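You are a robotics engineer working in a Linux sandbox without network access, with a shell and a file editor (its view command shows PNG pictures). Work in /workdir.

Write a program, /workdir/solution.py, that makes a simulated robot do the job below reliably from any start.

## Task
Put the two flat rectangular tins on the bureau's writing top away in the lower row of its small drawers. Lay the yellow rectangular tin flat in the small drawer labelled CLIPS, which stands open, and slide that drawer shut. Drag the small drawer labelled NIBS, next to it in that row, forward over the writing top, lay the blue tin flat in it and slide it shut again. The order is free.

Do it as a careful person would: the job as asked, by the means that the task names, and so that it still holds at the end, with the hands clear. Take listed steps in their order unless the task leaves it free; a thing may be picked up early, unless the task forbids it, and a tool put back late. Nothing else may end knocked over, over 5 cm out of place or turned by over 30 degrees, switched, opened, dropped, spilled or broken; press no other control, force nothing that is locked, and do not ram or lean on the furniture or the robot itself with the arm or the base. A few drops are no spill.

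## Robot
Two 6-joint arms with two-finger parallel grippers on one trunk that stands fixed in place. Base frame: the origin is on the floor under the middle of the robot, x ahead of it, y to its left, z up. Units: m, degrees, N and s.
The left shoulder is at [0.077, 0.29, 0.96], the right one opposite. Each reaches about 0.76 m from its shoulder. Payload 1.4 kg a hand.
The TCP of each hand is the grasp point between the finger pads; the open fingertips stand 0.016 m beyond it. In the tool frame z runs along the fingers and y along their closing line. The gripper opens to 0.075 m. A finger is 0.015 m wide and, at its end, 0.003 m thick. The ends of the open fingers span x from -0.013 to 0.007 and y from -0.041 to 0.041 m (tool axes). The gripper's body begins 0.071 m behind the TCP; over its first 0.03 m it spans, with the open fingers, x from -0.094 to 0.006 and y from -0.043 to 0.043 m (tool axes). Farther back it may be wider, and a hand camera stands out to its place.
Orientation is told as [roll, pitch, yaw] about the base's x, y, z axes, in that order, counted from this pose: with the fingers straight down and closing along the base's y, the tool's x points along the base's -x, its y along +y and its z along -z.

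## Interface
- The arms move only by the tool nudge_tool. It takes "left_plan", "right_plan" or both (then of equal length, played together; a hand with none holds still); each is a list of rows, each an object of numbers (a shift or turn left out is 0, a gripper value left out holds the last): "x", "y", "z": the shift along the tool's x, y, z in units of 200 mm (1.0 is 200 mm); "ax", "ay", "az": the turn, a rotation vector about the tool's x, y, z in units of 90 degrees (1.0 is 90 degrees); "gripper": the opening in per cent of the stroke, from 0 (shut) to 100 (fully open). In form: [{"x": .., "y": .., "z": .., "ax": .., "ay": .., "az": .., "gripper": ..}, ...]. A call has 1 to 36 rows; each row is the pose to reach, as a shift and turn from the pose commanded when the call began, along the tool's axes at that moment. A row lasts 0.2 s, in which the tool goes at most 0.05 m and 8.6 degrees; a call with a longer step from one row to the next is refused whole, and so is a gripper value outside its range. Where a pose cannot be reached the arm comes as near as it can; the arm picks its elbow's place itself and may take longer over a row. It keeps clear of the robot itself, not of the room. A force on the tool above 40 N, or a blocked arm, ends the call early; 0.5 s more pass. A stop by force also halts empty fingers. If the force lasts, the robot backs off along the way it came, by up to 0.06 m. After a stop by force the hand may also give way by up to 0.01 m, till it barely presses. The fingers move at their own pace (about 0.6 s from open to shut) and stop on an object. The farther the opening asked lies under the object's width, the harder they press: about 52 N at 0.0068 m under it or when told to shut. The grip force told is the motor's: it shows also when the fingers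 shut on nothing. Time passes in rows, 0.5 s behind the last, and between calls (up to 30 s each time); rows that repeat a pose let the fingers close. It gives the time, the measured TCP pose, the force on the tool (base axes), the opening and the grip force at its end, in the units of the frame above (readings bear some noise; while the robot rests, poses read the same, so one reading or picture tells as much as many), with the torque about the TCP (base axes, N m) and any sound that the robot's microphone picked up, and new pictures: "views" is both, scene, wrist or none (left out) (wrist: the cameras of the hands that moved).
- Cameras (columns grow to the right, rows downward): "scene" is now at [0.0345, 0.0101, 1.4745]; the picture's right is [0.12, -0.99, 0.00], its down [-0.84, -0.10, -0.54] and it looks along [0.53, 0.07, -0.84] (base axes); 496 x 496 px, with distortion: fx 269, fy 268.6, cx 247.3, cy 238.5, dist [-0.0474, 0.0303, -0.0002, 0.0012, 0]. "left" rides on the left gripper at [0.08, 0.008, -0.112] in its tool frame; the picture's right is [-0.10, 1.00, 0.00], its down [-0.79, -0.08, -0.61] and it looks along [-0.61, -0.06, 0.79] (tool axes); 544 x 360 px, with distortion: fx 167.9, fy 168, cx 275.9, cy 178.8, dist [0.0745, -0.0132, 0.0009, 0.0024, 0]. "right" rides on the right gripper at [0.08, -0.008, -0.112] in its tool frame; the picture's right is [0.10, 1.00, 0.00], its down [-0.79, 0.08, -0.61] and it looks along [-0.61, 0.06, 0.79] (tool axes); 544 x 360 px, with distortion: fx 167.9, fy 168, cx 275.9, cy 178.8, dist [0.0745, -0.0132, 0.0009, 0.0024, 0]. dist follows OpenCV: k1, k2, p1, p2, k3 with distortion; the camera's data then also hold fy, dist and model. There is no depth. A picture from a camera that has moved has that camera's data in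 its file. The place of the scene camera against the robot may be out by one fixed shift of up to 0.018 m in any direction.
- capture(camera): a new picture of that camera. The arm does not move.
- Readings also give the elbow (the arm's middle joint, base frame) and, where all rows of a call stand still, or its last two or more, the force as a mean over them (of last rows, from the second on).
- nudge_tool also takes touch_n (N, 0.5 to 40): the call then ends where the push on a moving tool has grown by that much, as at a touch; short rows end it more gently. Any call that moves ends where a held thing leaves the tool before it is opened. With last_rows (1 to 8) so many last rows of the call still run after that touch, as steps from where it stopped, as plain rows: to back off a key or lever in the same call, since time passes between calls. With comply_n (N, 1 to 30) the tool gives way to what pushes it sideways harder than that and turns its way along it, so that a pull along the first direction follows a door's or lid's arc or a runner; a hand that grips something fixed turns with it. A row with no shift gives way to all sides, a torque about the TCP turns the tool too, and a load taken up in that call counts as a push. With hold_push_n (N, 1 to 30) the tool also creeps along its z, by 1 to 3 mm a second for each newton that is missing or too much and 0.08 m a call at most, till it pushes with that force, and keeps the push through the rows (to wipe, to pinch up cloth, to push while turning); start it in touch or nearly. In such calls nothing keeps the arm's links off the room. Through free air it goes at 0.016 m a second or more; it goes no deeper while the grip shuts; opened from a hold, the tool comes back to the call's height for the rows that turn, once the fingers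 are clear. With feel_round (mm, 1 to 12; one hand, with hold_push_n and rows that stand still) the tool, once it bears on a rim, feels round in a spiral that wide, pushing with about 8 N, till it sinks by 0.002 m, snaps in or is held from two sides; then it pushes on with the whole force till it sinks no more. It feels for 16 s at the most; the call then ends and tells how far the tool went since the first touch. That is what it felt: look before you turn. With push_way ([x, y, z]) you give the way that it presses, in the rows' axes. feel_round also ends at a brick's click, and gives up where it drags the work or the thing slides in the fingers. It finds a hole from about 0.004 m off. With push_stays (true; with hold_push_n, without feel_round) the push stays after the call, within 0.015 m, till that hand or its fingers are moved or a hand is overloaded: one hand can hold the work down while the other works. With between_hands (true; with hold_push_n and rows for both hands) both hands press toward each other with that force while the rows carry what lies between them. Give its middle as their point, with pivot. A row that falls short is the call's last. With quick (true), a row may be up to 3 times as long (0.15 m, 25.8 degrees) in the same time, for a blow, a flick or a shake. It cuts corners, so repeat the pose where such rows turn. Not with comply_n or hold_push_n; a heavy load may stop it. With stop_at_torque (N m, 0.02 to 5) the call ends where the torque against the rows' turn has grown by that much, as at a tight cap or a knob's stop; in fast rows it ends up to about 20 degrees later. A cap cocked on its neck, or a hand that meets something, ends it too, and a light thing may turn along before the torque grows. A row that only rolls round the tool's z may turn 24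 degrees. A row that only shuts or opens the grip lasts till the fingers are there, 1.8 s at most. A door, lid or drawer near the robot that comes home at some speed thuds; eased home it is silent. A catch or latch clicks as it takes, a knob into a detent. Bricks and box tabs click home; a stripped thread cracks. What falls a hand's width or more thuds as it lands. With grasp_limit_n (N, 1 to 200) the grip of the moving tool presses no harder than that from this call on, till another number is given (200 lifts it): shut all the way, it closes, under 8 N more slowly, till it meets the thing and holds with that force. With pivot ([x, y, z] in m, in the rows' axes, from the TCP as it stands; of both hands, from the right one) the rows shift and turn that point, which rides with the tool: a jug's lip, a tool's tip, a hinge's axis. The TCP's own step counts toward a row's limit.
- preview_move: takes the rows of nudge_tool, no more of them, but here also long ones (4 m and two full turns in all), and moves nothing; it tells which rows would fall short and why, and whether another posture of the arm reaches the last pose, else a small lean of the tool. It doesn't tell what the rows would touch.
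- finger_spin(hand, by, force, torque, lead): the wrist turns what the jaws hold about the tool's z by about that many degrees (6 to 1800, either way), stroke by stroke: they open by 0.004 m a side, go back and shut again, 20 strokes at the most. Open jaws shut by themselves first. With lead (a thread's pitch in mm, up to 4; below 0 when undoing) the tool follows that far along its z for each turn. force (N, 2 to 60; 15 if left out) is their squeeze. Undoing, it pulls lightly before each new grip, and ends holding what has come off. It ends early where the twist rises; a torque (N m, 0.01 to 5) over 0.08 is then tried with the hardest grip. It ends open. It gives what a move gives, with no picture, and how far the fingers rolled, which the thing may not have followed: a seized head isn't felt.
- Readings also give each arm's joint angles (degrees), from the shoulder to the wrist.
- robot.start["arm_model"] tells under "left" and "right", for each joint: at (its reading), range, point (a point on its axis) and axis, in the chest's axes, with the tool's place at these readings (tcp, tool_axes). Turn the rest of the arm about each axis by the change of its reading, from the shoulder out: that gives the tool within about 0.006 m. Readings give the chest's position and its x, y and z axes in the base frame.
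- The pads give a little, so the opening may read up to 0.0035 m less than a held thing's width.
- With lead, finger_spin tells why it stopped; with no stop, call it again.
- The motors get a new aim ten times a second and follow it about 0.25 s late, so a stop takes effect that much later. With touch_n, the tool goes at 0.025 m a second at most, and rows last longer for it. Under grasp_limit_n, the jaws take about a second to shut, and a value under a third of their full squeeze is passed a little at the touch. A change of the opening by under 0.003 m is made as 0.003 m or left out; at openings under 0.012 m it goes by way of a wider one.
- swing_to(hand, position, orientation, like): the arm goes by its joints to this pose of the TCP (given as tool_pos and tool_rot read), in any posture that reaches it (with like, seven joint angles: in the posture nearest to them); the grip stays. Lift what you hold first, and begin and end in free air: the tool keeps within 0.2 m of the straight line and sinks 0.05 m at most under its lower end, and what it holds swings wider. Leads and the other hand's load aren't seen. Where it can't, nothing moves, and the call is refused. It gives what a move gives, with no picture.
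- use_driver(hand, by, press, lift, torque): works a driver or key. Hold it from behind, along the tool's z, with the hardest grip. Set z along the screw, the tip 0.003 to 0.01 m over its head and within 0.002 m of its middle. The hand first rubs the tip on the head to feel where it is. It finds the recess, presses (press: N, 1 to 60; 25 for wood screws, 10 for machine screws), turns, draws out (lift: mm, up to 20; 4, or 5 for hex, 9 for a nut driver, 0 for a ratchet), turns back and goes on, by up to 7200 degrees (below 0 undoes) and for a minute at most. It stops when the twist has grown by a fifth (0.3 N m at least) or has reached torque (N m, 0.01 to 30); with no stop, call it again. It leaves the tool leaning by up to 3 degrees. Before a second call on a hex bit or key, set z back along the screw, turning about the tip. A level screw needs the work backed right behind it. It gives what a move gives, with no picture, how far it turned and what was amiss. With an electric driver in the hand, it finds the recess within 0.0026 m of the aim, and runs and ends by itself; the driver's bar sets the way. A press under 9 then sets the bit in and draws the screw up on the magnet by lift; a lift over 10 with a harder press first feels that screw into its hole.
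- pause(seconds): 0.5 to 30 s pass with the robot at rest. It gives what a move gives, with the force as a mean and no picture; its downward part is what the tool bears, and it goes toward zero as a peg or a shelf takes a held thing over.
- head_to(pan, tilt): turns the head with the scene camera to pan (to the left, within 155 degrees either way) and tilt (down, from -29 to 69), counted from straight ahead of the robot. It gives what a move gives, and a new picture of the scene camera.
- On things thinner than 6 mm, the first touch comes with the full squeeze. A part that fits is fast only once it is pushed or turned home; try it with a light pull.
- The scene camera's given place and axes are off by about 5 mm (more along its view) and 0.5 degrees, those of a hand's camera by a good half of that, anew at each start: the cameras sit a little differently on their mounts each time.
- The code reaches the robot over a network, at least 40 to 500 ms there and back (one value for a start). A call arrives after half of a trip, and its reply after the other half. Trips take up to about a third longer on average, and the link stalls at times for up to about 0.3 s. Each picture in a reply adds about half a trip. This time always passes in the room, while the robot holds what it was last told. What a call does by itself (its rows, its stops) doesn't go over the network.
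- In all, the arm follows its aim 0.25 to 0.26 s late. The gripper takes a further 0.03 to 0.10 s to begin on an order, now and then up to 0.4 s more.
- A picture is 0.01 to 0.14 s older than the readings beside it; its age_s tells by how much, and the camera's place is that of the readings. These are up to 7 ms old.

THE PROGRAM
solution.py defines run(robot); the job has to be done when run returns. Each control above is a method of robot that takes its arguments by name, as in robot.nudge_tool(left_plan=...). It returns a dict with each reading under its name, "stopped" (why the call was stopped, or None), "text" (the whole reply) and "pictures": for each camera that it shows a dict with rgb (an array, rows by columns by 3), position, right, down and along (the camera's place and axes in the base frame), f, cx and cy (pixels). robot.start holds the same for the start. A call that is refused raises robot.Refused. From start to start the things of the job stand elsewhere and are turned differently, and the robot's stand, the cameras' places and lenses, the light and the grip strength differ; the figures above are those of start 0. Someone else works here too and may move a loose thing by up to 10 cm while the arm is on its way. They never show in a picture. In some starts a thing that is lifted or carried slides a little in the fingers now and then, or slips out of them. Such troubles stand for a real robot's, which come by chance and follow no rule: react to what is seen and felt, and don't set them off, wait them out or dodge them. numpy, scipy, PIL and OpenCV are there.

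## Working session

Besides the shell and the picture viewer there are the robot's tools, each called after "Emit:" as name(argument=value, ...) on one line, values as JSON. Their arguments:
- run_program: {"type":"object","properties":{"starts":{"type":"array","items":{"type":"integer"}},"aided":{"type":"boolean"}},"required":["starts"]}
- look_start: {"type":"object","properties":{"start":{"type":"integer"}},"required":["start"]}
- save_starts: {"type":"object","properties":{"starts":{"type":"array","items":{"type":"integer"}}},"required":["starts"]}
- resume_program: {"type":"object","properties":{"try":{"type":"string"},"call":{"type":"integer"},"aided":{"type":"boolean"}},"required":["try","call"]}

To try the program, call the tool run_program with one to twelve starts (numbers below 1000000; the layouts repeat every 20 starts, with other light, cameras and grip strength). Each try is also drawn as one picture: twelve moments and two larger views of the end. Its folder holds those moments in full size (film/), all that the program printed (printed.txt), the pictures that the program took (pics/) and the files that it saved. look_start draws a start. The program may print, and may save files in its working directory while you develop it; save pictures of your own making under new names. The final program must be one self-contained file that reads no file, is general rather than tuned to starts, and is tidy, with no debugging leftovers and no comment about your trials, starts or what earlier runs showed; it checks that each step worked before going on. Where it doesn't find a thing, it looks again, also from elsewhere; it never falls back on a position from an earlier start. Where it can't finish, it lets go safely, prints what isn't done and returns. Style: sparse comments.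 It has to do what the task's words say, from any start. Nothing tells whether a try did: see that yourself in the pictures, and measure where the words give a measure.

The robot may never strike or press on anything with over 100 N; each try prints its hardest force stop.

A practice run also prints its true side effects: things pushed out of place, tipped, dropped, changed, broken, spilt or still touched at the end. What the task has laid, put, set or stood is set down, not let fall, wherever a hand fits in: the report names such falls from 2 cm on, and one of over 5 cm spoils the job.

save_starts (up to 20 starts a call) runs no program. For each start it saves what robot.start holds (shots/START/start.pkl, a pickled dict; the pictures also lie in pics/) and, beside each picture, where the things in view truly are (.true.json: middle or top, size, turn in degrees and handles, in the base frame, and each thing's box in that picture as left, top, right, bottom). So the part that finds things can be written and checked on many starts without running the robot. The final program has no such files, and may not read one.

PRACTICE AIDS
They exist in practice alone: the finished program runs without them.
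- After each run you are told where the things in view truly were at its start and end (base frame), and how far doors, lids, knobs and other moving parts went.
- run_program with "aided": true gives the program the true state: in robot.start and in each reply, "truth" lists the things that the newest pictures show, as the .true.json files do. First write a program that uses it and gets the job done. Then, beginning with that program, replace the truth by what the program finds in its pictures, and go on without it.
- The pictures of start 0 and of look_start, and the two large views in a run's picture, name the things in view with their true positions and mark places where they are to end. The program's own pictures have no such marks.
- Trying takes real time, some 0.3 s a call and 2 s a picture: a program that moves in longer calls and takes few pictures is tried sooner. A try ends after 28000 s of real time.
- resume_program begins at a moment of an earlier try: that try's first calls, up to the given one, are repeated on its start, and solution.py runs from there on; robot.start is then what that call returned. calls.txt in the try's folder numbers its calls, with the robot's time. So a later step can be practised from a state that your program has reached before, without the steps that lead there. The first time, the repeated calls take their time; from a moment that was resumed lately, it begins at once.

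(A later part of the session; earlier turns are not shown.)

```bash
cd /workdir/dev; cat p4_plan.py
```

```text
from p3_arm import *  # BUILD-DROP


# ---------------------------------------------------------------- planning

class Desk:
    """What is known of the drawers and the tins, in the bureau's frame."""

    def __init__(self):
        self.slid = {"CLIPS": TRAVEL, "NIBS": 0.0}
        self.unsure = set()
        self.tins = {}

    def changed(self, **slid):
        other = Desk()
        other.slid, other.tins = {**self.slid, **slid}, dict(self.tins)
        return other

    def labels(self):
        """The edges of the labels whose places are known."""
        edges = label_edges(list(self.slid.values())).reshape(3, 8, -1, 3)
        return np.delete(edges, [i for i, name in enumerate(self.slid) if name in self.unsure], 1).reshape(3, -1, 3)

    def drawers(self, without=None):
        return [box for name, slid in self.slid.items() if name != without for box in drawer_boxes(name, slid)]

    def screens(self, without=None):
        return self.drawers(without) + CABINET_BOXES[:3]

    def floors(self):
        return [DESK_BOX] + [(-slid, 0.05, COLUMN[name] - 0.07, COLUMN[name] + 0.07, TOP, FLOOR)
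                             for name, slid in self.slid.items()]

    def obstacles(self, without=None):
        boxes = CABINET_BOXES + self.drawers(without) + [OTHER_THINGS_BOX]
        for colour, tin in self.tins.items():
            if colour != without:
                corners = apply(tin, TIN_POINTS)
                boxes.append(tuple(np.c_[corners.min(0), corners.max(0)].ravel()))
        return boxes


def clearance(arm, q, desk, gap, held=None, without=None, may_rest=False):
    """The least room round the arm; with may_rest, fingers and tin may touch what they would stand on."""
    T, joints = links(arm.side, q + arm.errors[:6])
    to_bureau = inverse(arm.frame(arm.errors))
    obstacles, floors = desk.obstacles(without), desk.floors()
    tips = finger_points(gap) if held is None else np.vstack([finger_points(gap), apply(held, TIN_POINTS)])
    room = box_distance(apply(to_bureau @ T, tips), obstacles if may_rest else obstacles + floors).min(-1)
    for middles, radii in ((apply(T, HAND_BALLS[0]), HAND_BALLS[1] + 0.003), arm_balls(joints)):
        room = np.minimum(room, (box_distance(apply(to_bureau, middles), obstacles + floors) - radii).min(-1))
    limits = [room, 0.03 + 0.01 * (joint_room(q) - 3),
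              box_distance(apply(T, np.vstack([tips[::12], HAND_BALLS[0][-14:]])), ROBOT_BOXES).min(-1) - 0.03,
              box_distance(apply(forward(arm.side, q), GUARD_MIDDLE), [PLATE_BOX], 0.2)[..., 0] - GUARD_RADIUS]
    return np.min(limits + [0.002 * (abs(q - shunned).max(-1) - 10) for shunned in arm.shunned], 0)


def evolve(score, spread, count, rounds, seed=0):
    """The best parameters near zero, by differential evolution."""
    rng = np.random.default_rng(seed)
    pool = rng.normal(size=(2 * count, len(spread))) * spread
    pool[0] = 0
    scores = score(pool)
    for _ in range(rounds):
        order = np.argsort(-scores)[:count]
        pool, scores = pool[order], scores[order]
        good, a, b = (pool[rng.integers(n, size=count)] for n in (count // 6, count, count))
        trial = pool + rng.uniform(0.4, 0.9, (count, 1)) * (good - pool + a - b)
        results = score(trial)
        pool[results > scores], scores = trial[results > scores], np.maximum(scores, results)
    return pool[np.argmax(scores)]


def reach_yaw(arm, point):
    """The direction from the arm's shoulder to a point, in the bureau's frame."""
    way = np.asarray(point) - apply(inverse(arm.frame(arm.errors)), shoulder(arm.side)[None])[0]
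    return np.degrees(np.arctan2(way[1], way[0]))


def route(arm, desk, goal, gap, held=None, without=None, margin=0.02):
    """Joint poses that lead to goal, clear of everything, or None."""
    ends = np.array([arm.q, goal])
    T = arm.tool(ends)
    end_room = clearance(arm, ends, desk, gap, held, without)
    at = np.r_[np.arange(8) / 8, 1 + np.arange(18) / 18, 2 + np.arange(9) / 8]

    def corners(p):
        vias = np.clip(arm.joints(nudged(T, p.reshape(-1, 2, 4))), np.minimum(JOINT_LOW, ends.min(0)), JOINT_HIGH)
        return np.stack([ends[0] + 0 * vias[:, 0], vias[:, 0], vias[:, 1], goal + 0 * vias[:, 0]], 1)

    def lack(p):
        Q = resample(corners(p), at)
        tools = arm.tool(Q)
        gone = np.pad(np.cumsum(np.linalg.norm(np.diff(tools[..., :3, 3], axis=1), axis=-1), 1), ((0, 0), (1, 0)))
        wanted = np.minimum(np.minimum(end_room[0] + 0.2 * gone, end_room[1] + 0.2 * (gone[:, -1:] - gone)), margin)
        room, cost = clearance(arm, Q, desk, gap, held, without), gone[:, -1]
        if held is not None:
            # A tin is carried over the writing top, away from its edges.
            x, y, _ = np.moveaxis((tools @ held)[..., :3, 3], -1, 0)
            cost = cost + 10 * (np.maximum(TOP_X[0] + 0.05 - x, 0) + np.maximum(y - TOP_Y[1] + 0.05, 0)).mean(1)
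        return np.maximum(wanted - room, 0), cost, room.min(1)

    def score(p):
        short, cost, _ = lack(p + lift)
        return -(20 * short.max(1) + 40 * short.mean(1) + cost)

    if lack(np.zeros(8))[0].max() < 0.002:
        return goal[None]
    for seed, height in enumerate((0.03, 0.08, 0.14)):
        lift = np.array([-0.5 * height * (held is None), 0, height, 0] * 2)
        p = evolve(score, np.array([0.025, 0.02, 0.03, 6] * 2), 24, 12, seed) + lift
        if lack(p)[2][0] > min(end_room.min(), 0.5 * margin) - 0.003:
            return corners(p)[0, 1:]
    return None


def lookout(arm, desk, probes, margin, seed):
    """A joint pose from which the hand's camera sees the probes from above, and the labels."""
    rng = np.random.default_rng(seed)
    places = rng.uniform((-0.42, -0.15, 0.86), (-0.05, 0.26, 1.06), (4000, 3))
    yaw = np.clip(reach_yaw(arm, probes.mean(0)), -45, 45)
    T = tool_pose(places, *rng.uniform((5, yaw - 45, -80), (70, yaw + 45, 80), (4000, 3)).T)
    q = arm.joints(T)
    q = q[joint_room(q) > 8][:1200]
    q = q[clearance(arm, q, desk, FULL_GAP) > margin]
    if not len(q):
        raise Failure("the %s hand has no place to look from" % arm.name)
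    camera = arm.tool(q) @ arm.mount

    def sight(points, facing):
        seen = arm.lens.shows(arm.lens.pixels(apply(inverse(camera), points)))
        seen &= ~hidden(camera[:, :3, 3], points, desk.screens())
        return (seen * np.sqrt(np.minimum(detail(camera, points, facing) / 10, 1))).mean(1)

    front = np.array([-1.0, 0, 0])
    labels = np.minimum(sight(desk.labels()[0, ::5], front), 0.4) if arm.located else 3 * sight(FRONT_PROBES, front)
    score = sight(probes, UP) + labels - 0.0012 * abs(q - arm.q).max(1)
    return q[np.argmax(score + rng.normal(0, 0.08 * min(seed, 1), len(q)))]


def grasp(side, tilt, along):
    """The tool's pose on a flat tin, in its frame: heading along side quarter turns, tips just off the top."""
    T = tool_pose(np.zeros(3), tilt, 90.0 * np.asarray(side))
    corner = turn(2, 90.0 * np.asarray(side))[..., 0] * np.asarray(along)[..., None] + (0.001 - TIN_HALF[2]) * UP
    return shifted(T, corner - T[..., :3, :3] @ (0.007, 0, 0.016))


def grip_width(side):
    return 2 * TIN_HALF[1 - side % 2]


def open_width(side):
    return min(grip_width(side) + 0.022, FULL_GAP)


def backed(T, height):
    """Drawn back along the fingers until it is so much higher."""
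    return shifted(T, T[..., :3, 2] * (height / np.minimum(T[..., 2:3, 2], -0.5)))


def lifted(arm, desk, T):
    """The joint pose with a held tin a little above T: straight above it where there is room."""
    q = arm.joints(np.stack([shifted(T, 0.022 * UP), backed(T, 0.022)]), JOINT_LOW[2] + 2)
    return q[np.argmax(np.minimum(clearance(arm, q, desk, arm.gap, arm.held, may_rest=True), 0.005))]


def grasp_room(arm, desk, colour, T, side):
    """The clearance of grasp poses together with the way down to them."""
    q = arm.joints(np.stack([backed(T, h) for h in (0, 0.02, HOVER)]))
    room = np.where(joint_room(q).min(0) > 2, 1.0, -1.0)
    if (room > 0).any():
        room[room > 0] = clearance(arm, q[:, room > 0], desk, open_width(side), without=colour, may_rest=True).min(0)
    return room


def grasps(arm, desk, colour, tin):
    """All (side, tilt, along, clearance) with which the arm can take a tin."""
    found = []
    for side in range(4):
        tilt, along = grid(np.arange(5, 55, 5.0), FAR_END[side % 2] - np.array([0, 0.01, 0.02, 0.028]))
        room = grasp_room(arm, desk, colour, tin @ grasp(side, tilt, along), side)
        found += [(side, t, a, r) for t, a, r in zip(tilt, along, room) if r > 0.003]
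    return found


def laying(arm, desk, name, held, width):
    """The tool's pose that brings a held tin lowest into a drawer, and how far its middle then still has to sink."""
    aim = np.array([-0.045, COLUMN[name], 0])
    yaw = np.clip(reach_yaw(arm, aim), -25, 25)
    lowest = np.vstack([apply(held, TIN_POINTS), finger_points(width)[::12]])

    def joints(p):
        T = tool_pose(aim + np.clip(p[..., :3], -0.04, 0.04) * (1, 1, 0), 55 + p[..., 3], yaw + p[..., 4], p[..., 5])
        T = shifted(T, (FLOOR - apply(T, lowest)[..., 2].min(-1) + np.maximum(p[..., 2], 0))[..., None] * UP)
        return arm.joints(T, 31)

    def cost(p):
        q = joints(p)
        T = arm.tool(q)
        tin = T @ held
        corners, room = apply(tin, TIN_POINTS), clearance(arm, q, desk, width + RELEASE, held, may_rest=True)
        outside = np.maximum(corners[..., 0].max(-1) + 0.018, 0) * 0.1
        outside += np.maximum(0.02 - desk.slid[name] - corners[..., 0].min(-1), 0)
        outside += np.maximum(abs(corners[..., 1] - COLUMN[name]).max(-1) - 0.057, 0)
        sink, fall = tin[..., 2, 3] - FLOOR - TIN_HALF[2], corners[..., 2].min(-1) - FLOOR
        wanted = np.interp(sink, (0.008, 0.018), (0.007, 0.0045))
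        short = np.maximum(wanted - room, 0) + outside + 0.0003 * np.maximum(3 - joint_room(q), 0)
        steep = 0.002 * np.maximum(np.degrees(np.arccos(np.minimum(abs(tin[..., 2, 2]), 1))) - 48, 0)
        total = sink + 0.5 * fall + 6 * short + steep + 0.03 * abs(T[..., 2, 1]) - 0.1 * room
        return total, np.where((room > 0.002) & (outside < 0.003), sink, np.inf)

    p = evolve(lambda p: -cost(p)[0], np.array([0.014, 0.012, 0.015, 10, 10, 6]), 48, 50)
    return arm.tool(joints(p)), float(cost(p)[1])


def way_in(arm, desk, goal, held, width):
    """The tool's poses above the drawer and halfway down to goal."""
    def poses(p):
        middle, above = np.moveaxis(nudged(goal, p.reshape(-1, 2, 4)), 1, 0)
        rise = (RIM + 0.012 - apply(above @ held, TIN_POINTS)[..., 2].min(-1))[:, None] * UP
        return np.stack([shifted(above, rise), shifted(middle, rise / 2), goal + 0 * above], 1)

    spread = np.array([0.012, 0.005, 0, 6, 0.016, 0.008, 0, 9])

    def score(p):
        Q = resample(arm.joints(poses(p)), np.linspace(0, 1.9, 12))
        room = np.minimum(clearance(arm, Q, desk, width + RELEASE, held, may_rest=True), 0.016)
        tightest = np.minimum(room - np.linspace(0.004, 0, 12), 0.008).min(1)
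        return 3 * tightest + room.mean(1) - 0.0001 * ((p / (spread + 1e-9)) ** 2).sum(1)

    return poses(evolve(score, spread, 36, 25))[0, :2]


def on_knob(name, slid, p):
    """The tool pinching a knob, swung round its axis by p[0] and away from it by p[1]."""
    R = turn(0, p[..., 0]) @ tool_pose(np.zeros(3), 60 - p[..., 1], 0)[..., :3, :3] @ turn(0, np.clip(p[..., 2], -8, 8))
    return pose((-slid - 0.019, COLUMN[name], KNOB_Z) - R @ (-0.003, 0, 0.004), R)


def on_front(name, slid, p):
    """The shut fingertips against a drawer's front."""
    T = tool_pose(np.zeros(3), 60 + p[..., 2], p[..., 3], p[..., 4])
    tips = apply(T, finger_points(0))
    place = np.stack([-slid - tips[..., 0].max(-1), COLUMN[name] + np.clip(p[..., 0], -0.052, 0.052),
                      0.83 + np.clip(p[..., 1], -0.02, 0.02)], -1)
    return shifted(T, place - T[..., :3, 2] * (0, 0.016, 0.016))


def handling(arm, desk, name, hold, inmost):
    """The best parameters of hold (on_knob or on_front) for a drawer's travel, with their clearance and worth."""
    spread, gap = ((35, 10, 4), KNOB_GAP) if hold is on_knob else ((0.04, 0.01, 10, 20, 25), 0)

    def room(p):
        result = 1.0
        for slid in np.linspace(inmost, TRAVEL + 0.025, 5):
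            T = hold(name, slid, p)
            result = np.minimum(result, clearance(arm, arm.joints(T), desk, gap, without=name))
            parts = drawer_boxes(name, slid)[:1] if hold is on_knob else drawer_boxes(name, slid)[3:]
            tips = box_distance(apply(T, finger_points(gap)), parts).min(-1)
            result = np.minimum(result, tips + 0.008 * (hold is on_knob))
        return result

    def score(p):
        T = hold(name, inmost, p)
        ease = np.minimum(joint_room(arm.joints(T)), 20)
        return np.minimum(room(p), 0.015) + 0.0003 * ease + 0.015 * T[..., 0, 2]

    p = evolve(score, np.array(spread, float), 36, 16)
    return p, float(room(p)), float(score(p))


def sweep(name, p):
    """Boxes round all that passes low over the writing top when a drawer is pulled out by its knob."""
    T = on_knob(name, 0, p)
    middles = apply(T, np.vstack([finger_points(KNOB_GAP), HAND_BALLS[0]]))
    radii = np.append(np.zeros(len(middles) - len(HAND_BALLS[1])), HAND_BALLS[1])
    low = middles[:, 2] - radii < TOP + 0.024
    boxes = [(x - r - TRAVEL - 0.03, x + r, y - r, y + r, TOP, RIM) for (x, y, _), r in zip(middles[low], radii[low])]
    return boxes + [(-TRAVEL - 0.03, 0, COLUMN[name] - 0.075, COLUMN[name] + 0.075, TOP, RIM)]
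```

```bash
cd /workdir/dev; cat p5_job.py
```

```text
from p4_plan import *  # BUILD-DROP


# ---------------------------------------------------------------- the job

class Job:
    def __init__(self, robot):
        self.robot = robot
        self.arms = [Arm(robot, "left"), Arm(robot, "right")]
        self.desk = Desk()
        self.active = None
        self.loose = list(DRAWER_OF)
        self.left_open = list(COLUMN)
        self.taken = None
        self.missed = None
        self.sinks = {}
        self.looks = 0

    # ------------------------------------------------------------ moving and looking

    def find_bureau(self):
        for arm in self.arms:
            arm.follow([PARKED])
        pan = self.robot.start["head pan, tilt"][0]
        nearer = self.arms[0 if pan > 0 else 1]
        for count, swing in enumerate((0, 0, 0, -40, 40, -80, 80, -130, 130)):
            if count == 1:
                nearer.follow([PARKED + (60, 0, 0, 0, 0, 0)])
            reply = self.robot.head_to(pan=float(np.clip(pan + swing, -150, 150)), tilt=35.0 if count == 2 else 48.0)
            bureau, labels = find_bureau(View(reply["pictures"]["scene"]))
            trace("bureau", bureau[:2, 3] * 1000, round(heading(bureau), 1), labels)  # BUILD-DROP
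            if labels >= 4:
                for arm in self.arms:
                    arm.bureau = bureau
                self.active = nearer if count else None
                return
        raise Failure("the bureau was not found")

    def move(self, arm, q, gap=None, without=None, step=0.025):
        """Takes an arm through free air to a joint pose, with the other one parked."""
        if self.active not in (None, arm):
            self.move(self.active, PARKED, FULL_GAP)
        self.active = arm
        later = gap is not None and gap > arm.gap + 0.002 and clearance(arm, arm.q, self.desk, gap) < 0.008
        width, margin = arm.gap if later else max(gap or 0, arm.gap), 0.02 if arm.located else 0.04
        for count in range(4):
            goal = lookout(arm, self.desk, TOP_PROBES[0], 0.05, count) if count else q
            path = route(arm, self.desk, goal, width, arm.held, without, margin)
            if path is not None and count:
                trace("  detour")  # BUILD-DROP
                self.check(arm, arm.follow(path, step))
                path = route(arm, self.desk, q, width, arm.held, without, margin)
            if path is not None:
                self.check(arm, arm.follow(path, step, None if later else gap))
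                if later:
                    arm.grip(gap)
                return
        arm.fails_at(q)
        raise Setback("no free way for the %s arm" % arm.name)

    def reach(self, arm, T, step=0.01, within=0.0025):
        """Takes the tool straight to a pose nearby."""
        self.check(arm, arm.follow([arm.joints(T)], step))
        self.check(arm, arm.settle(arm.joints(T), within))

    def check(self, arm, stopped):
        if arm.held is not None:
            if stopped:
                arm.grip(0)
            if abs(arm.gap - arm.width) > 0.007:
                arm.held = None
                raise Setback("the tin slipped out of the fingers")
        if stopped:
            arm.fails_at(arm.goal)
            raise Setback(stopped)

    def look(self, arm):
        """Takes a picture and brings the hand's pose, the drawers and a carried tin up to date."""
        view, desk, located = arm.picture(), self.desk, arm.located
        if arm.held is not None:
            self.see_held(arm, view, self.taken[0])
        if arm.correct(view, desk.labels(), desk.screens()):
            for name in COLUMN:
                slid = drawer_opening(view, arm.tool() @ arm.mount, name, desk.screens(name))
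                if slid is not None:
                    trace("  " + name, round(slid * 1000, 1))  # BUILD-DROP
                    desk.slid[name] = float(np.clip(slid, 0, TRAVEL))
                    desk.unsure.discard(name)
        trace("look", arm, desk)  # BUILD-DROP
        if located and not arm.located:
            desk.unsure.update(COLUMN)
            raise Setback("the labels are not where the %s hand expects them" % arm.name)
        return view

    def see_held(self, arm, view, colour):
        """Notes where a carried tin is if it has plainly slid in the fingers."""
        tip = pose((0, 0, 0.01), np.eye(3))

        def held(p):
            return nudged(tip, p) @ inverse(tip) @ arm.held

        camera, screens = arm.tool() @ arm.mount, self.desk.screens()
        image, fits = tint(view, camera, colour), []
        for spread in ((0.0005, 0.0005, 0.0005, 0.5), (0.005, 0.001, 0.005, 15)):
            fits.append(fit_tin(view, image, camera, lambda p: arm.tool() @ held(p), np.array(spread), screens))
        (_, seen, stayed, _), (p, _, slid, _) = fits
        trace("  held", p * (1000, 1000, 1000, 1), round(seen, 2), round(stayed, 2), round(slid, 2))  # BUILD-DROP
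        if seen > 0.6 and slid > max(stayed + 0.2, 0.75):
            arm.held = held(p)
        blank_out(view, [apply(inverse(arm.mount) @ arm.held, TIN_POINTS)], 5)

    def spot(self, arm, view, colour):
        tin = find_tin(view, arm.tool() @ arm.mount, colour, self.desk.screens(), self.desk.tins.get(colour))
        trace("  spot", colour, None if tin is None else (tin[:2, 3] * 1000, round(heading(tin), 1)))  # BUILD-DROP
        if tin is not None:
            self.desk.tins[colour] = tin
        return tin

    def look_at(self, arm, probes, afresh):
        """A picture of the probes by an arm that has found its true pose, or None."""
        for count in range(3):
            self.looks += 1
            if not arm.located:
                arm.errors = arm.steady
            margin, seed = 0.03 if arm.located else 0.06, self.looks if afresh or count else 0
            self.move(arm, lookout(arm, self.desk, probes, margin, seed), FULL_GAP)
            view = self.look(arm)
            if arm.located:
                return view
        return None

    def look_round(self, probes, tries):
        """Yields pictures of the probes from one place after another."""
        middle = probes.mean(0)
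        arms = sorted(self.arms, key=lambda arm: arm.distance(middle) - 0.08 * (arm is self.active))
        arms = [arm for arm in arms if arm is arms[0] or arm.distance(middle) < 0.72]
        for count in range(tries):
            arm = arms[count // 2 % len(arms)]
            view = self.look_at(arm, probes, count > 0)
            if view:
                yield arm, view

    def survey(self, colour):
        """Looks for a tin on the writing top."""
        self.desk.tins.pop(colour, None)
        for probes, tries in zip(TOP_PROBES, (2, 4)):
            for arm, view in self.look_round(probes, tries):
                for other in self.loose:
                    self.spot(arm, view, other)
                if colour in self.desk.tins:
                    return True
        return False

    def ready(self, arm):
        """Lets an arm find its true pose before it works near anything."""
        if not arm.located and not any(self.look_at(arm, TOP_PROBES[0], afresh) for afresh in (False, True)):
            raise Failure("the %s hand does not see the drawers" % arm.name)

    def measure(self, name):
        """How far a drawer stands out."""
        y, z = grid(COLUMN[name] + np.linspace(-0.045, 0.045, 5), LABEL_Z[0] + np.array([-0.01, 0.01]))
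        views = self.look_round(np.c_[0 * y - self.desk.slid[name] - 0.003, y, z], 6)
        while name in self.desk.unsure:
            if next(views, None) is None:
                raise Failure("the label of the %s drawer is not seen" % name)
        return self.desk.slid[name]

    def in_drawer(self, colour):
        name = DRAWER_OF[colour]
        if self.measure(name) < 0.06:
            return False
        x, y = grid(np.linspace(-0.075, -0.035, 5), COLUMN[name] + np.linspace(-0.035, 0.035, 5))
        for arm, view in self.look_round(np.c_[x, y, 0 * x + FLOOR + 2 * TIN_HALF[2]], 4):
            inside = lies_inside(view, arm.tool() @ arm.mount, colour, self.desk.drawers() + CABINET_BOXES)
            trace("  inside", inside)  # BUILD-DROP
            if inside:
                return True
        return False

    # ------------------------------------------------------------ choosing grasps

    def sink(self, arm, name, side, tilt, along):
        """How far the middle of a tin held that way has still to sink when its end meets the drawer's floor."""
        key = arm.name, name, side % 2, tilt, round(along, 4)
        if arm.distance((-0.05, COLUMN[name], FLOOR)) > 0.74:
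            return np.inf
        if key not in self.sinks:
            bare = self.desk.changed(**{name: TRAVEL})
            bare.tins = {}
            sink = laying(arm, bare, name, inverse(grasp(side, tilt, along)), grip_width(side))[1]
            self.sinks[key] = sink if sink < MOST_SINK else np.inf
        return self.sinks[key]

    def best_grasp(self, colour):
        """The least sink, with its arm and grasp, for a tin where it lies now."""
        name, tin = DRAWER_OF[colour], self.desk.tins[colour]
        desk, options = self.desk.changed(**{name: TRAVEL}), [(np.inf, np.inf, None, None)]
        for arm in self.arms:
            farthest = {}
            for side, tilt, along, room in grasps(arm, desk, colour, tin):
                if 10 <= tilt <= 40 and farthest.setdefault((side, tilt), along) == along:
                    sink = self.sink(arm, name, side, tilt, along)
                    ease = min(joint_room(arm.joints(tin @ grasp(side, tilt, along))), 14)
                    cost = sink + 0.003 * (side % 2) - 0.0004 * ease - 0.4 * min(room, 0.01)
                    options.append((cost, sink, arm, (side, tilt, along)))
        return min(options, key=lambda option: option[0])[1:]

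    def places(self, colour, keep_free):
        """Poses for a tin on the free writing top, each with the sink that it promises."""
        name = DRAWER_OF[colour]
        desk = self.desk.changed(**{name: TRAVEL})
        x, y, yaw = grid(np.arange(-0.245, -0.16, 0.015), np.arange(-0.11, 0.2, 0.025), np.arange(-180, 180, 15.0))
        places = pose(np.c_[x, y, 0 * x + TOP + TIN_HALF[2]], turn(2, yaw))
        corners = apply(places, TIN_POINTS)
        free = box_distance(corners, desk.obstacles(colour)).min(1) > 0.025
        free &= box_distance(corners, keep_free).min(1) > 0.015
        free &= (corners[..., 0].min(1) > TOP_X[0] + 0.012) & (corners[..., 1].max(1) < TOP_Y[1] - 0.025)
        places = places[free]
        # Where the way has to be cleared, any place is better than none.
        value = np.full(len(places), 2 * MOST_SINK if keep_free else np.inf)
        for arm in self.arms:
            for tilt in np.arange(10.0, 41, 5):
                sink = self.sink(arm, name, 0, tilt, FAR_END[0])
                for side in (0, 2):
                    T = places @ grasp(side, tilt, FAR_END[0])
                    # A place should do also if the tin ends up a little off.
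                    ease = joint_room(arm.joints(T))
                    worth = sink + 0.001 * np.maximum(14 - ease, 0)
                    better = np.flatnonzero((value > worth) & (ease > 5))
                    better = better[grasp_room(arm, desk, colour, T[better], side) > 0.012]
                    value[better] = worth[better]
        return places[value < 1], value[value < 1]

    def best_place(self, colour, keep_free):
        """The least sink after setting the tin down elsewhere, with the arm, grasp and place for that."""
        tin, (places, value) = self.desk.tins[colour], self.places(colour, keep_free)
        options = [(np.inf, np.inf, None, None, None)]
        for arm in self.arms if len(places) else ():
            found = grasps(arm, self.desk, colour, tin)
            for side in range(4):
                own = sorted((0.0001 * tilt + 0.15 * abs(along + 0.005) - 0.5 * min(room, 0.012), tilt, along)
                             for s, tilt, along, room in found if s == side)
                for cost, tilt, along in own[:1] + own[4::6]:
                    fits = grasp_room(arm, self.desk, colour, places @ grasp(side, tilt, along), side) > 0.008
                    cost += 0.004 * (side % 2) + 0.002 * (arm is not self.active)
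                    total = np.where(fits, value + cost + 0.01 * travel(tin, places), np.inf)
                    best = np.argmin(total)
                    if fits[best]:
                        options.append((total[best], value[best], arm, (side, tilt, along), places[best]))
        return min(options, key=lambda option: option[0])[1:]

    def best_hold(self, name, hold, inmost, desk):
        """The arm and the parameters for pulling or pushing a drawer."""
        arms = [arm for arm in self.arms if arm.distance((-0.02 - inmost, COLUMN[name], KNOB_Z)) < 0.77]
        options = [(*handling(arm, desk, name, hold, inmost), arm) for arm in arms]
        trace("hold", [(o[0], round(o[1] * 1000, 1), o[3].name) for o in options])  # BUILD-DROP
        options = [option for option in options if option[1] > 0.0005]
        if not options:
            raise Failure("the %s drawer is out of reach" % name)
        p, _, _, arm = max(options, key=lambda option: option[2] + 0.002 * (option[3] is self.active))
        return arm, p

    # ------------------------------------------------------------ tins

    def pick(self, arm, colour, grip):
        self.ready(arm)
        planned, gap = self.desk.tins[colour], open_width(grip[0])
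        self.move(arm, arm.joints(backed(planned @ grasp(*grip), HOVER)), gap, colour)
        try:
            planned = self.aim(arm, colour, planned, 0.02, True)
            self.reach(arm, backed(planned @ grasp(*grip), 0.018), within=0.004)
            planned = self.aim(arm, colour, planned, 0.012)
            self.reach(arm, planned @ grasp(*grip))
            planned = self.aim(arm, colour, planned, 0.012)
            self.check(arm, arm.settle(arm.joints(planned @ grasp(*grip)), 0.005))
            arm.grip(0)
            arm.width = grip_width(grip[0]) - 0.001
            trace("  gripped", arm.gap)  # BUILD-DROP
            if abs(arm.gap - arm.width) > 0.004:
                self.check(arm, "the fingers did not close on the tin")
        except Setback:
            arm.grip(gap)
            arm.follow([arm.joints(backed(arm.tool(), 0.025))], 0.012)
            raise
        held = inverse(arm.tool()) @ planned
        arm.held = inverse(grasp(*grip))
        arm.held[[0, 2], 3] = held[[0, 2], 3]
        self.taken = colour, grip, planned
        del self.desk.tins[colour]
        self.check(arm, arm.follow([lifted(arm, self.desk, arm.tool())], 0.01))
        self.look(arm)

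    def aim(self, arm, colour, planned, leeway, first=False):
        """The pose of the tin that is about to be taken, after another look at it."""
        tin = self.spot(arm, self.look(arm), colour)
        if tin is None:
            # A tin that has been found again where it was missed before is just hard to see from here.
            if first and (self.missed is None or np.linalg.norm((self.missed - planned)[:3, 3]) > 0.008):
                self.missed = self.desk.tins.pop(colour)
                raise Setback("the tin is not seen where it lay")
            return planned
        turned = (heading(tin) - heading(planned) + 90) % 180 - 90
        if np.linalg.norm((tin - planned)[:3, 3]) > leeway or abs(turned) > 24:
            raise Setback("the tin lies elsewhere now")
        return pose(tin[:3, 3], turn(2, heading(planned) + turned / 3))

    def set_down(self, arm, place):
        colour, grip, _ = self.taken
        T = place @ grasp(*grip)
        self.move(arm, lifted(arm, self.desk, T), step=0.02)
        self.look(arm)
        up = (T @ arm.held)[:3, 2]
        lean = np.clip(np.degrees(np.arctan2(np.cross(up, UP) @ T[:3, 1], up[2])), -15, 15)
        T = nudged(T, np.array([0, 0, 0, -lean]))
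        lowest = apply(T, np.vstack([apply(arm.held, TIN_POINTS), finger_points(arm.width)]))[:, 2].min()
        T = shifted(T, (TOP - 0.001 - lowest) * UP)
        self.reach(arm, T, 0.008, 0.006)
        self.desk.tins[colour] = place
        arm.held = None
        arm.grip(open_width(grip[0]))
        self.check(arm, arm.follow([arm.joints(backed(T, HOVER))], 0.012))
        self.spot(arm, self.look(arm), colour)

    def lay(self, arm, name):
        """Lowers the carried tin into a drawer and lets go of it there."""
        planned = goal = None
        for _ in range(6):
            if planned is not arm.held or joint_room(arm.joints(goal)) < -1:
                planned = arm.held
                goal, sink = laying(arm, self.desk, name, planned, arm.width)
                trace("laying", goal[:3, 3] * 1000, round(sink * 1000, 1))  # BUILD-DROP
                if sink > MOST_SINK + 0.007:
                    break
                above, middle = way_in(arm, self.desk, goal, planned, arm.width)
                self.move(arm, arm.joints(above), step=0.02)
                self.look(arm)
                continue
            try:
                self.check(arm, arm.settle(arm.joints(above), 0.004))
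                self.reach(arm, middle, 0.008, 0.004)
                self.look(arm)
                self.check(arm, arm.settle(arm.joints(middle), 0.003))
                self.check(arm, arm.follow([arm.joints(goal)], 0.008))
                if (arm.tool() - goal)[2, 3] > 0.003:
                    self.check(arm, arm.settle(arm.joints(goal), 0.003, 1))
                miss = (arm.tool() - goal)[:3, 3]
                trace("release", miss * 1000, (arm.tool() @ arm.held)[:3, 3] * 1000)  # BUILD-DROP
                if miss[2] < 0.012 and np.linalg.norm(miss[:2]) < 0.012:
                    arm.held = None
                    arm.grip(arm.gap + RELEASE)
                    return
            finally:
                for T in (middle, above)[int(arm.tool()[2, 3] > middle[2, 3]):]:
                    arm.follow([arm.joints(T)], 0.008)
            self.check(arm, None)
            self.look(arm)
        raise Setback("the tin cannot be brought down in the drawer")

    # ------------------------------------------------------------ drawers

    def slide(self, arm, name, poses, start, end, force):
        """Moves a drawer with the tool, in stages that make up for the arm's give; with a force, on to its stop."""
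        pulls = end > start
        self.desk.unsure.add(name)
        try:
            for count, slid in enumerate(np.linspace(start, end, 2 + int(abs(end - start) / 0.026))[1:]):
                stopped = arm.follow([arm.joints(poses(slid))], 0.008, keep=count > 0)
                if pulls and arm.gap < 0.007:
                    raise Setback("the knob slipped out of the fingers")
                self.check(arm, stopped)
            if force:
                arm.press(-0.025 - 0.0015 * force if pulls else 0.062, force)
        finally:
            slid = float(np.clip(poses(0)[0, 3] - arm.tool()[0, 3], 0, TRAVEL))
            self.desk.slid[name] = slid if pulls else min(slid, self.desk.slid[name])
            arm.relax()

    def pull(self, arm, name, p, force):
        self.ready(arm)
        T = on_knob(name, self.desk.slid[name], p)
        self.move(arm, arm.joints(shifted(T, -0.04 * T[:3, 2])), KNOB_GAP)
        try:
            for back in (0.02, 0):
                self.look(arm)
                T = on_knob(name, self.desk.slid[name], p)
                self.reach(arm, shifted(T, -back * T[:3, 2]), 0.008, 0.004 if back else 0.0025)
            arm.grip(0, 45)
            trace("  knob", arm.gap)  # BUILD-DROP
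            if not 0.007 < arm.gap < 0.026:
                self.check(arm, "the fingers did not close on the knob")
            start = self.desk.slid[name]
            self.slide(arm, name, lambda slid: on_knob(name, slid, p), start, max(TRAVEL - 0.006, start + 0.001), force)
        finally:
            arm.grip(KNOB_GAP, 45)
            T = on_knob(name, self.desk.slid[name], p)
            arm.follow([arm.joints(shifted(T, -0.035 * T[:3, 2]), JOINT_LOW[2] + 2)], 0.012)
        self.look(arm)

    def push(self, name, end, force=None):
        arm, p = self.best_hold(name, on_front, 0 if force else end, self.desk)
        self.ready(arm)
        self.move(arm, arm.joints(on_front(name, self.desk.slid[name] + 0.022, p)), 0.0)
        self.look(arm)
        try:
            self.slide(arm, name, lambda slid: on_front(name, slid, p), self.desk.slid[name] + 0.022, end, force)
        finally:
            arm.follow([arm.joints(on_front(name, self.desk.slid[name] + 0.035, p))], 0.012)
        self.look(arm)

    def shut(self, name):
        for force in (10, 17, 24, 30, None):
            with suppress(Setback):
                if self.measure(name) < 0.002:
                    self.left_open.remove(name)
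                    return
                if force:
                    self.push(name, 0.004, force)
        raise Failure("the %s drawer does not shut" % name)

    # ------------------------------------------------------------ the whole

    def put_away(self, colour):
        """Gets a tin into its drawer step by step, starting afresh after each setback."""
        name, moves, pulls, pushed, laid = DRAWER_OF[colour], 0, 0, False, False
        self.desk.tins.pop(colour, None)
        for _ in range(20):
            try:
                self.put_back()
                if laid and self.in_drawer(colour):
                    return
                if colour not in self.desk.tins and not self.survey(colour):
                    if self.in_drawer(colour):
                        return
                    if laid:
                        print("The %s tin was let go in the %s drawer, but is not seen lying flat." % (colour, name))
                        return
                    raise Failure("the %s tin is not seen" % colour)
                laid, slid = False, self.measure(name)
                is_open, keep_free = slid > TRAVEL - 0.004 * max(pulls, 1), []
                if not is_open:
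                    bare = self.desk.changed()
                    del bare.tins[colour]
                    puller, hold = self.best_hold(name, on_knob, slid, bare)
                    keep_free = sweep(name, hold)
                blocks = box_distance(apply(self.desk.tins[colour], TIN_POINTS), keep_free).min() < 0.005
                sink, arm, grip = self.best_grasp(colour)
                trace("direct", colour, round(sink * 1000, 1), arm and arm.name, grip, blocks)  # BUILD-DROP
                if blocks or sink > (0.027 if moves < 2 else MOST_SINK):
                    better, mover, first_grip, place = self.best_place(colour, keep_free)
                    trace("staged", round(better * 1000, 1), mover and mover.name, first_grip, place is not None and (place[:2, 3] * 1000, round(heading(place))))  # BUILD-DROP
                    if better < (np.inf if blocks else sink - 0.006):
                        self.pick(mover, colour, first_grip)
                        self.set_down(mover, place)
                        moves += 1
                        continue
                if blocks:
                    raise Failure("the %s tin lies in the way of its drawer and cannot be taken there" % colour)
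                if is_open and sink == np.inf:
                    if pushed:
                        raise Failure("the %s tin cannot be taken where it lies" % colour)
                    # The open drawer may keep the hand from the tin.
                    pushed = True
                    self.push(name, 0.04)
                elif not is_open:
                    pulls += 1
                    self.pull(puller, name, hold, min(5 * pulls ** 2, 25))
                else:
                    self.pick(arm, colour, grip)
                    self.lay(arm, name)
                    laid = True
            except Setback as setback:  # BUILD-DROP
                trace("SETBACK", setback)  # BUILD-DROP
            except Setback:
                continue
        raise Failure("the %s tin went wrong too often" % colour)

    def put_back(self):
        if self.active is not None and self.active.held is not None:
            self.set_down(self.active, self.taken[2])

    def attempt(self, step, *arguments):
        self.sinks = {}
        for arm in self.arms:
            arm.failed, arm.shunned = [], []
        try:
            step(*arguments)
        except (Failure, ValueError, self.robot.Refused) as failure:
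            trace("FAILURE", failure)  # BUILD-DROP
            print("Trouble:", failure)
            return False
        return True

    def let_go(self, arm):
        """Lowers a carried tin onto whatever is under it and opens the fingers there."""
        tin = apply(arm.tool() @ arm.held, TIN_POINTS)
        arm.follow([arm.joints(shifted(arm.tool(), (TOP - tin[:, 2].min()) * UP))], 0.008)
        arm.held = None
        arm.grip(arm.gap + RELEASE)

    def withdraw(self):
        """Frees the hand that has worked last and takes it away from the bureau."""
        arm = self.active
        if arm is None:
            return
        if not any(self.attempt(self.put_back) for _ in range(2)) and arm.held is not None:
            self.attempt(self.let_go, arm)
        any(self.attempt(self.move, arm, PARKED, FULL_GAP) for _ in range(3))

    def run(self):
        if self.attempt(self.find_bureau):
            # What fails at first may work once the other tin is out of the way.
            for colour in 2 * list(DRAWER_OF):
                if colour in self.loose and self.attempt(self.put_away, colour):
                    self.loose.remove(colour)
                    self.desk.tins.pop(colour, None)
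                if colour not in self.loose and DRAWER_OF[colour] in self.left_open:
                    self.attempt(self.shut, DRAWER_OF[colour])
            self.withdraw()
        for colour, name in DRAWER_OF.items():
            if colour in self.loose:
                print("Not done: the %s tin is not seen lying in the %s drawer." % (colour, name))
            if name in self.left_open and (self.desk.slid[name] > 0.002 or name in self.desk.unsure):
                print("Not done: the %s drawer is not shut." % name)


def run(robot):
    Job(robot).run()
```

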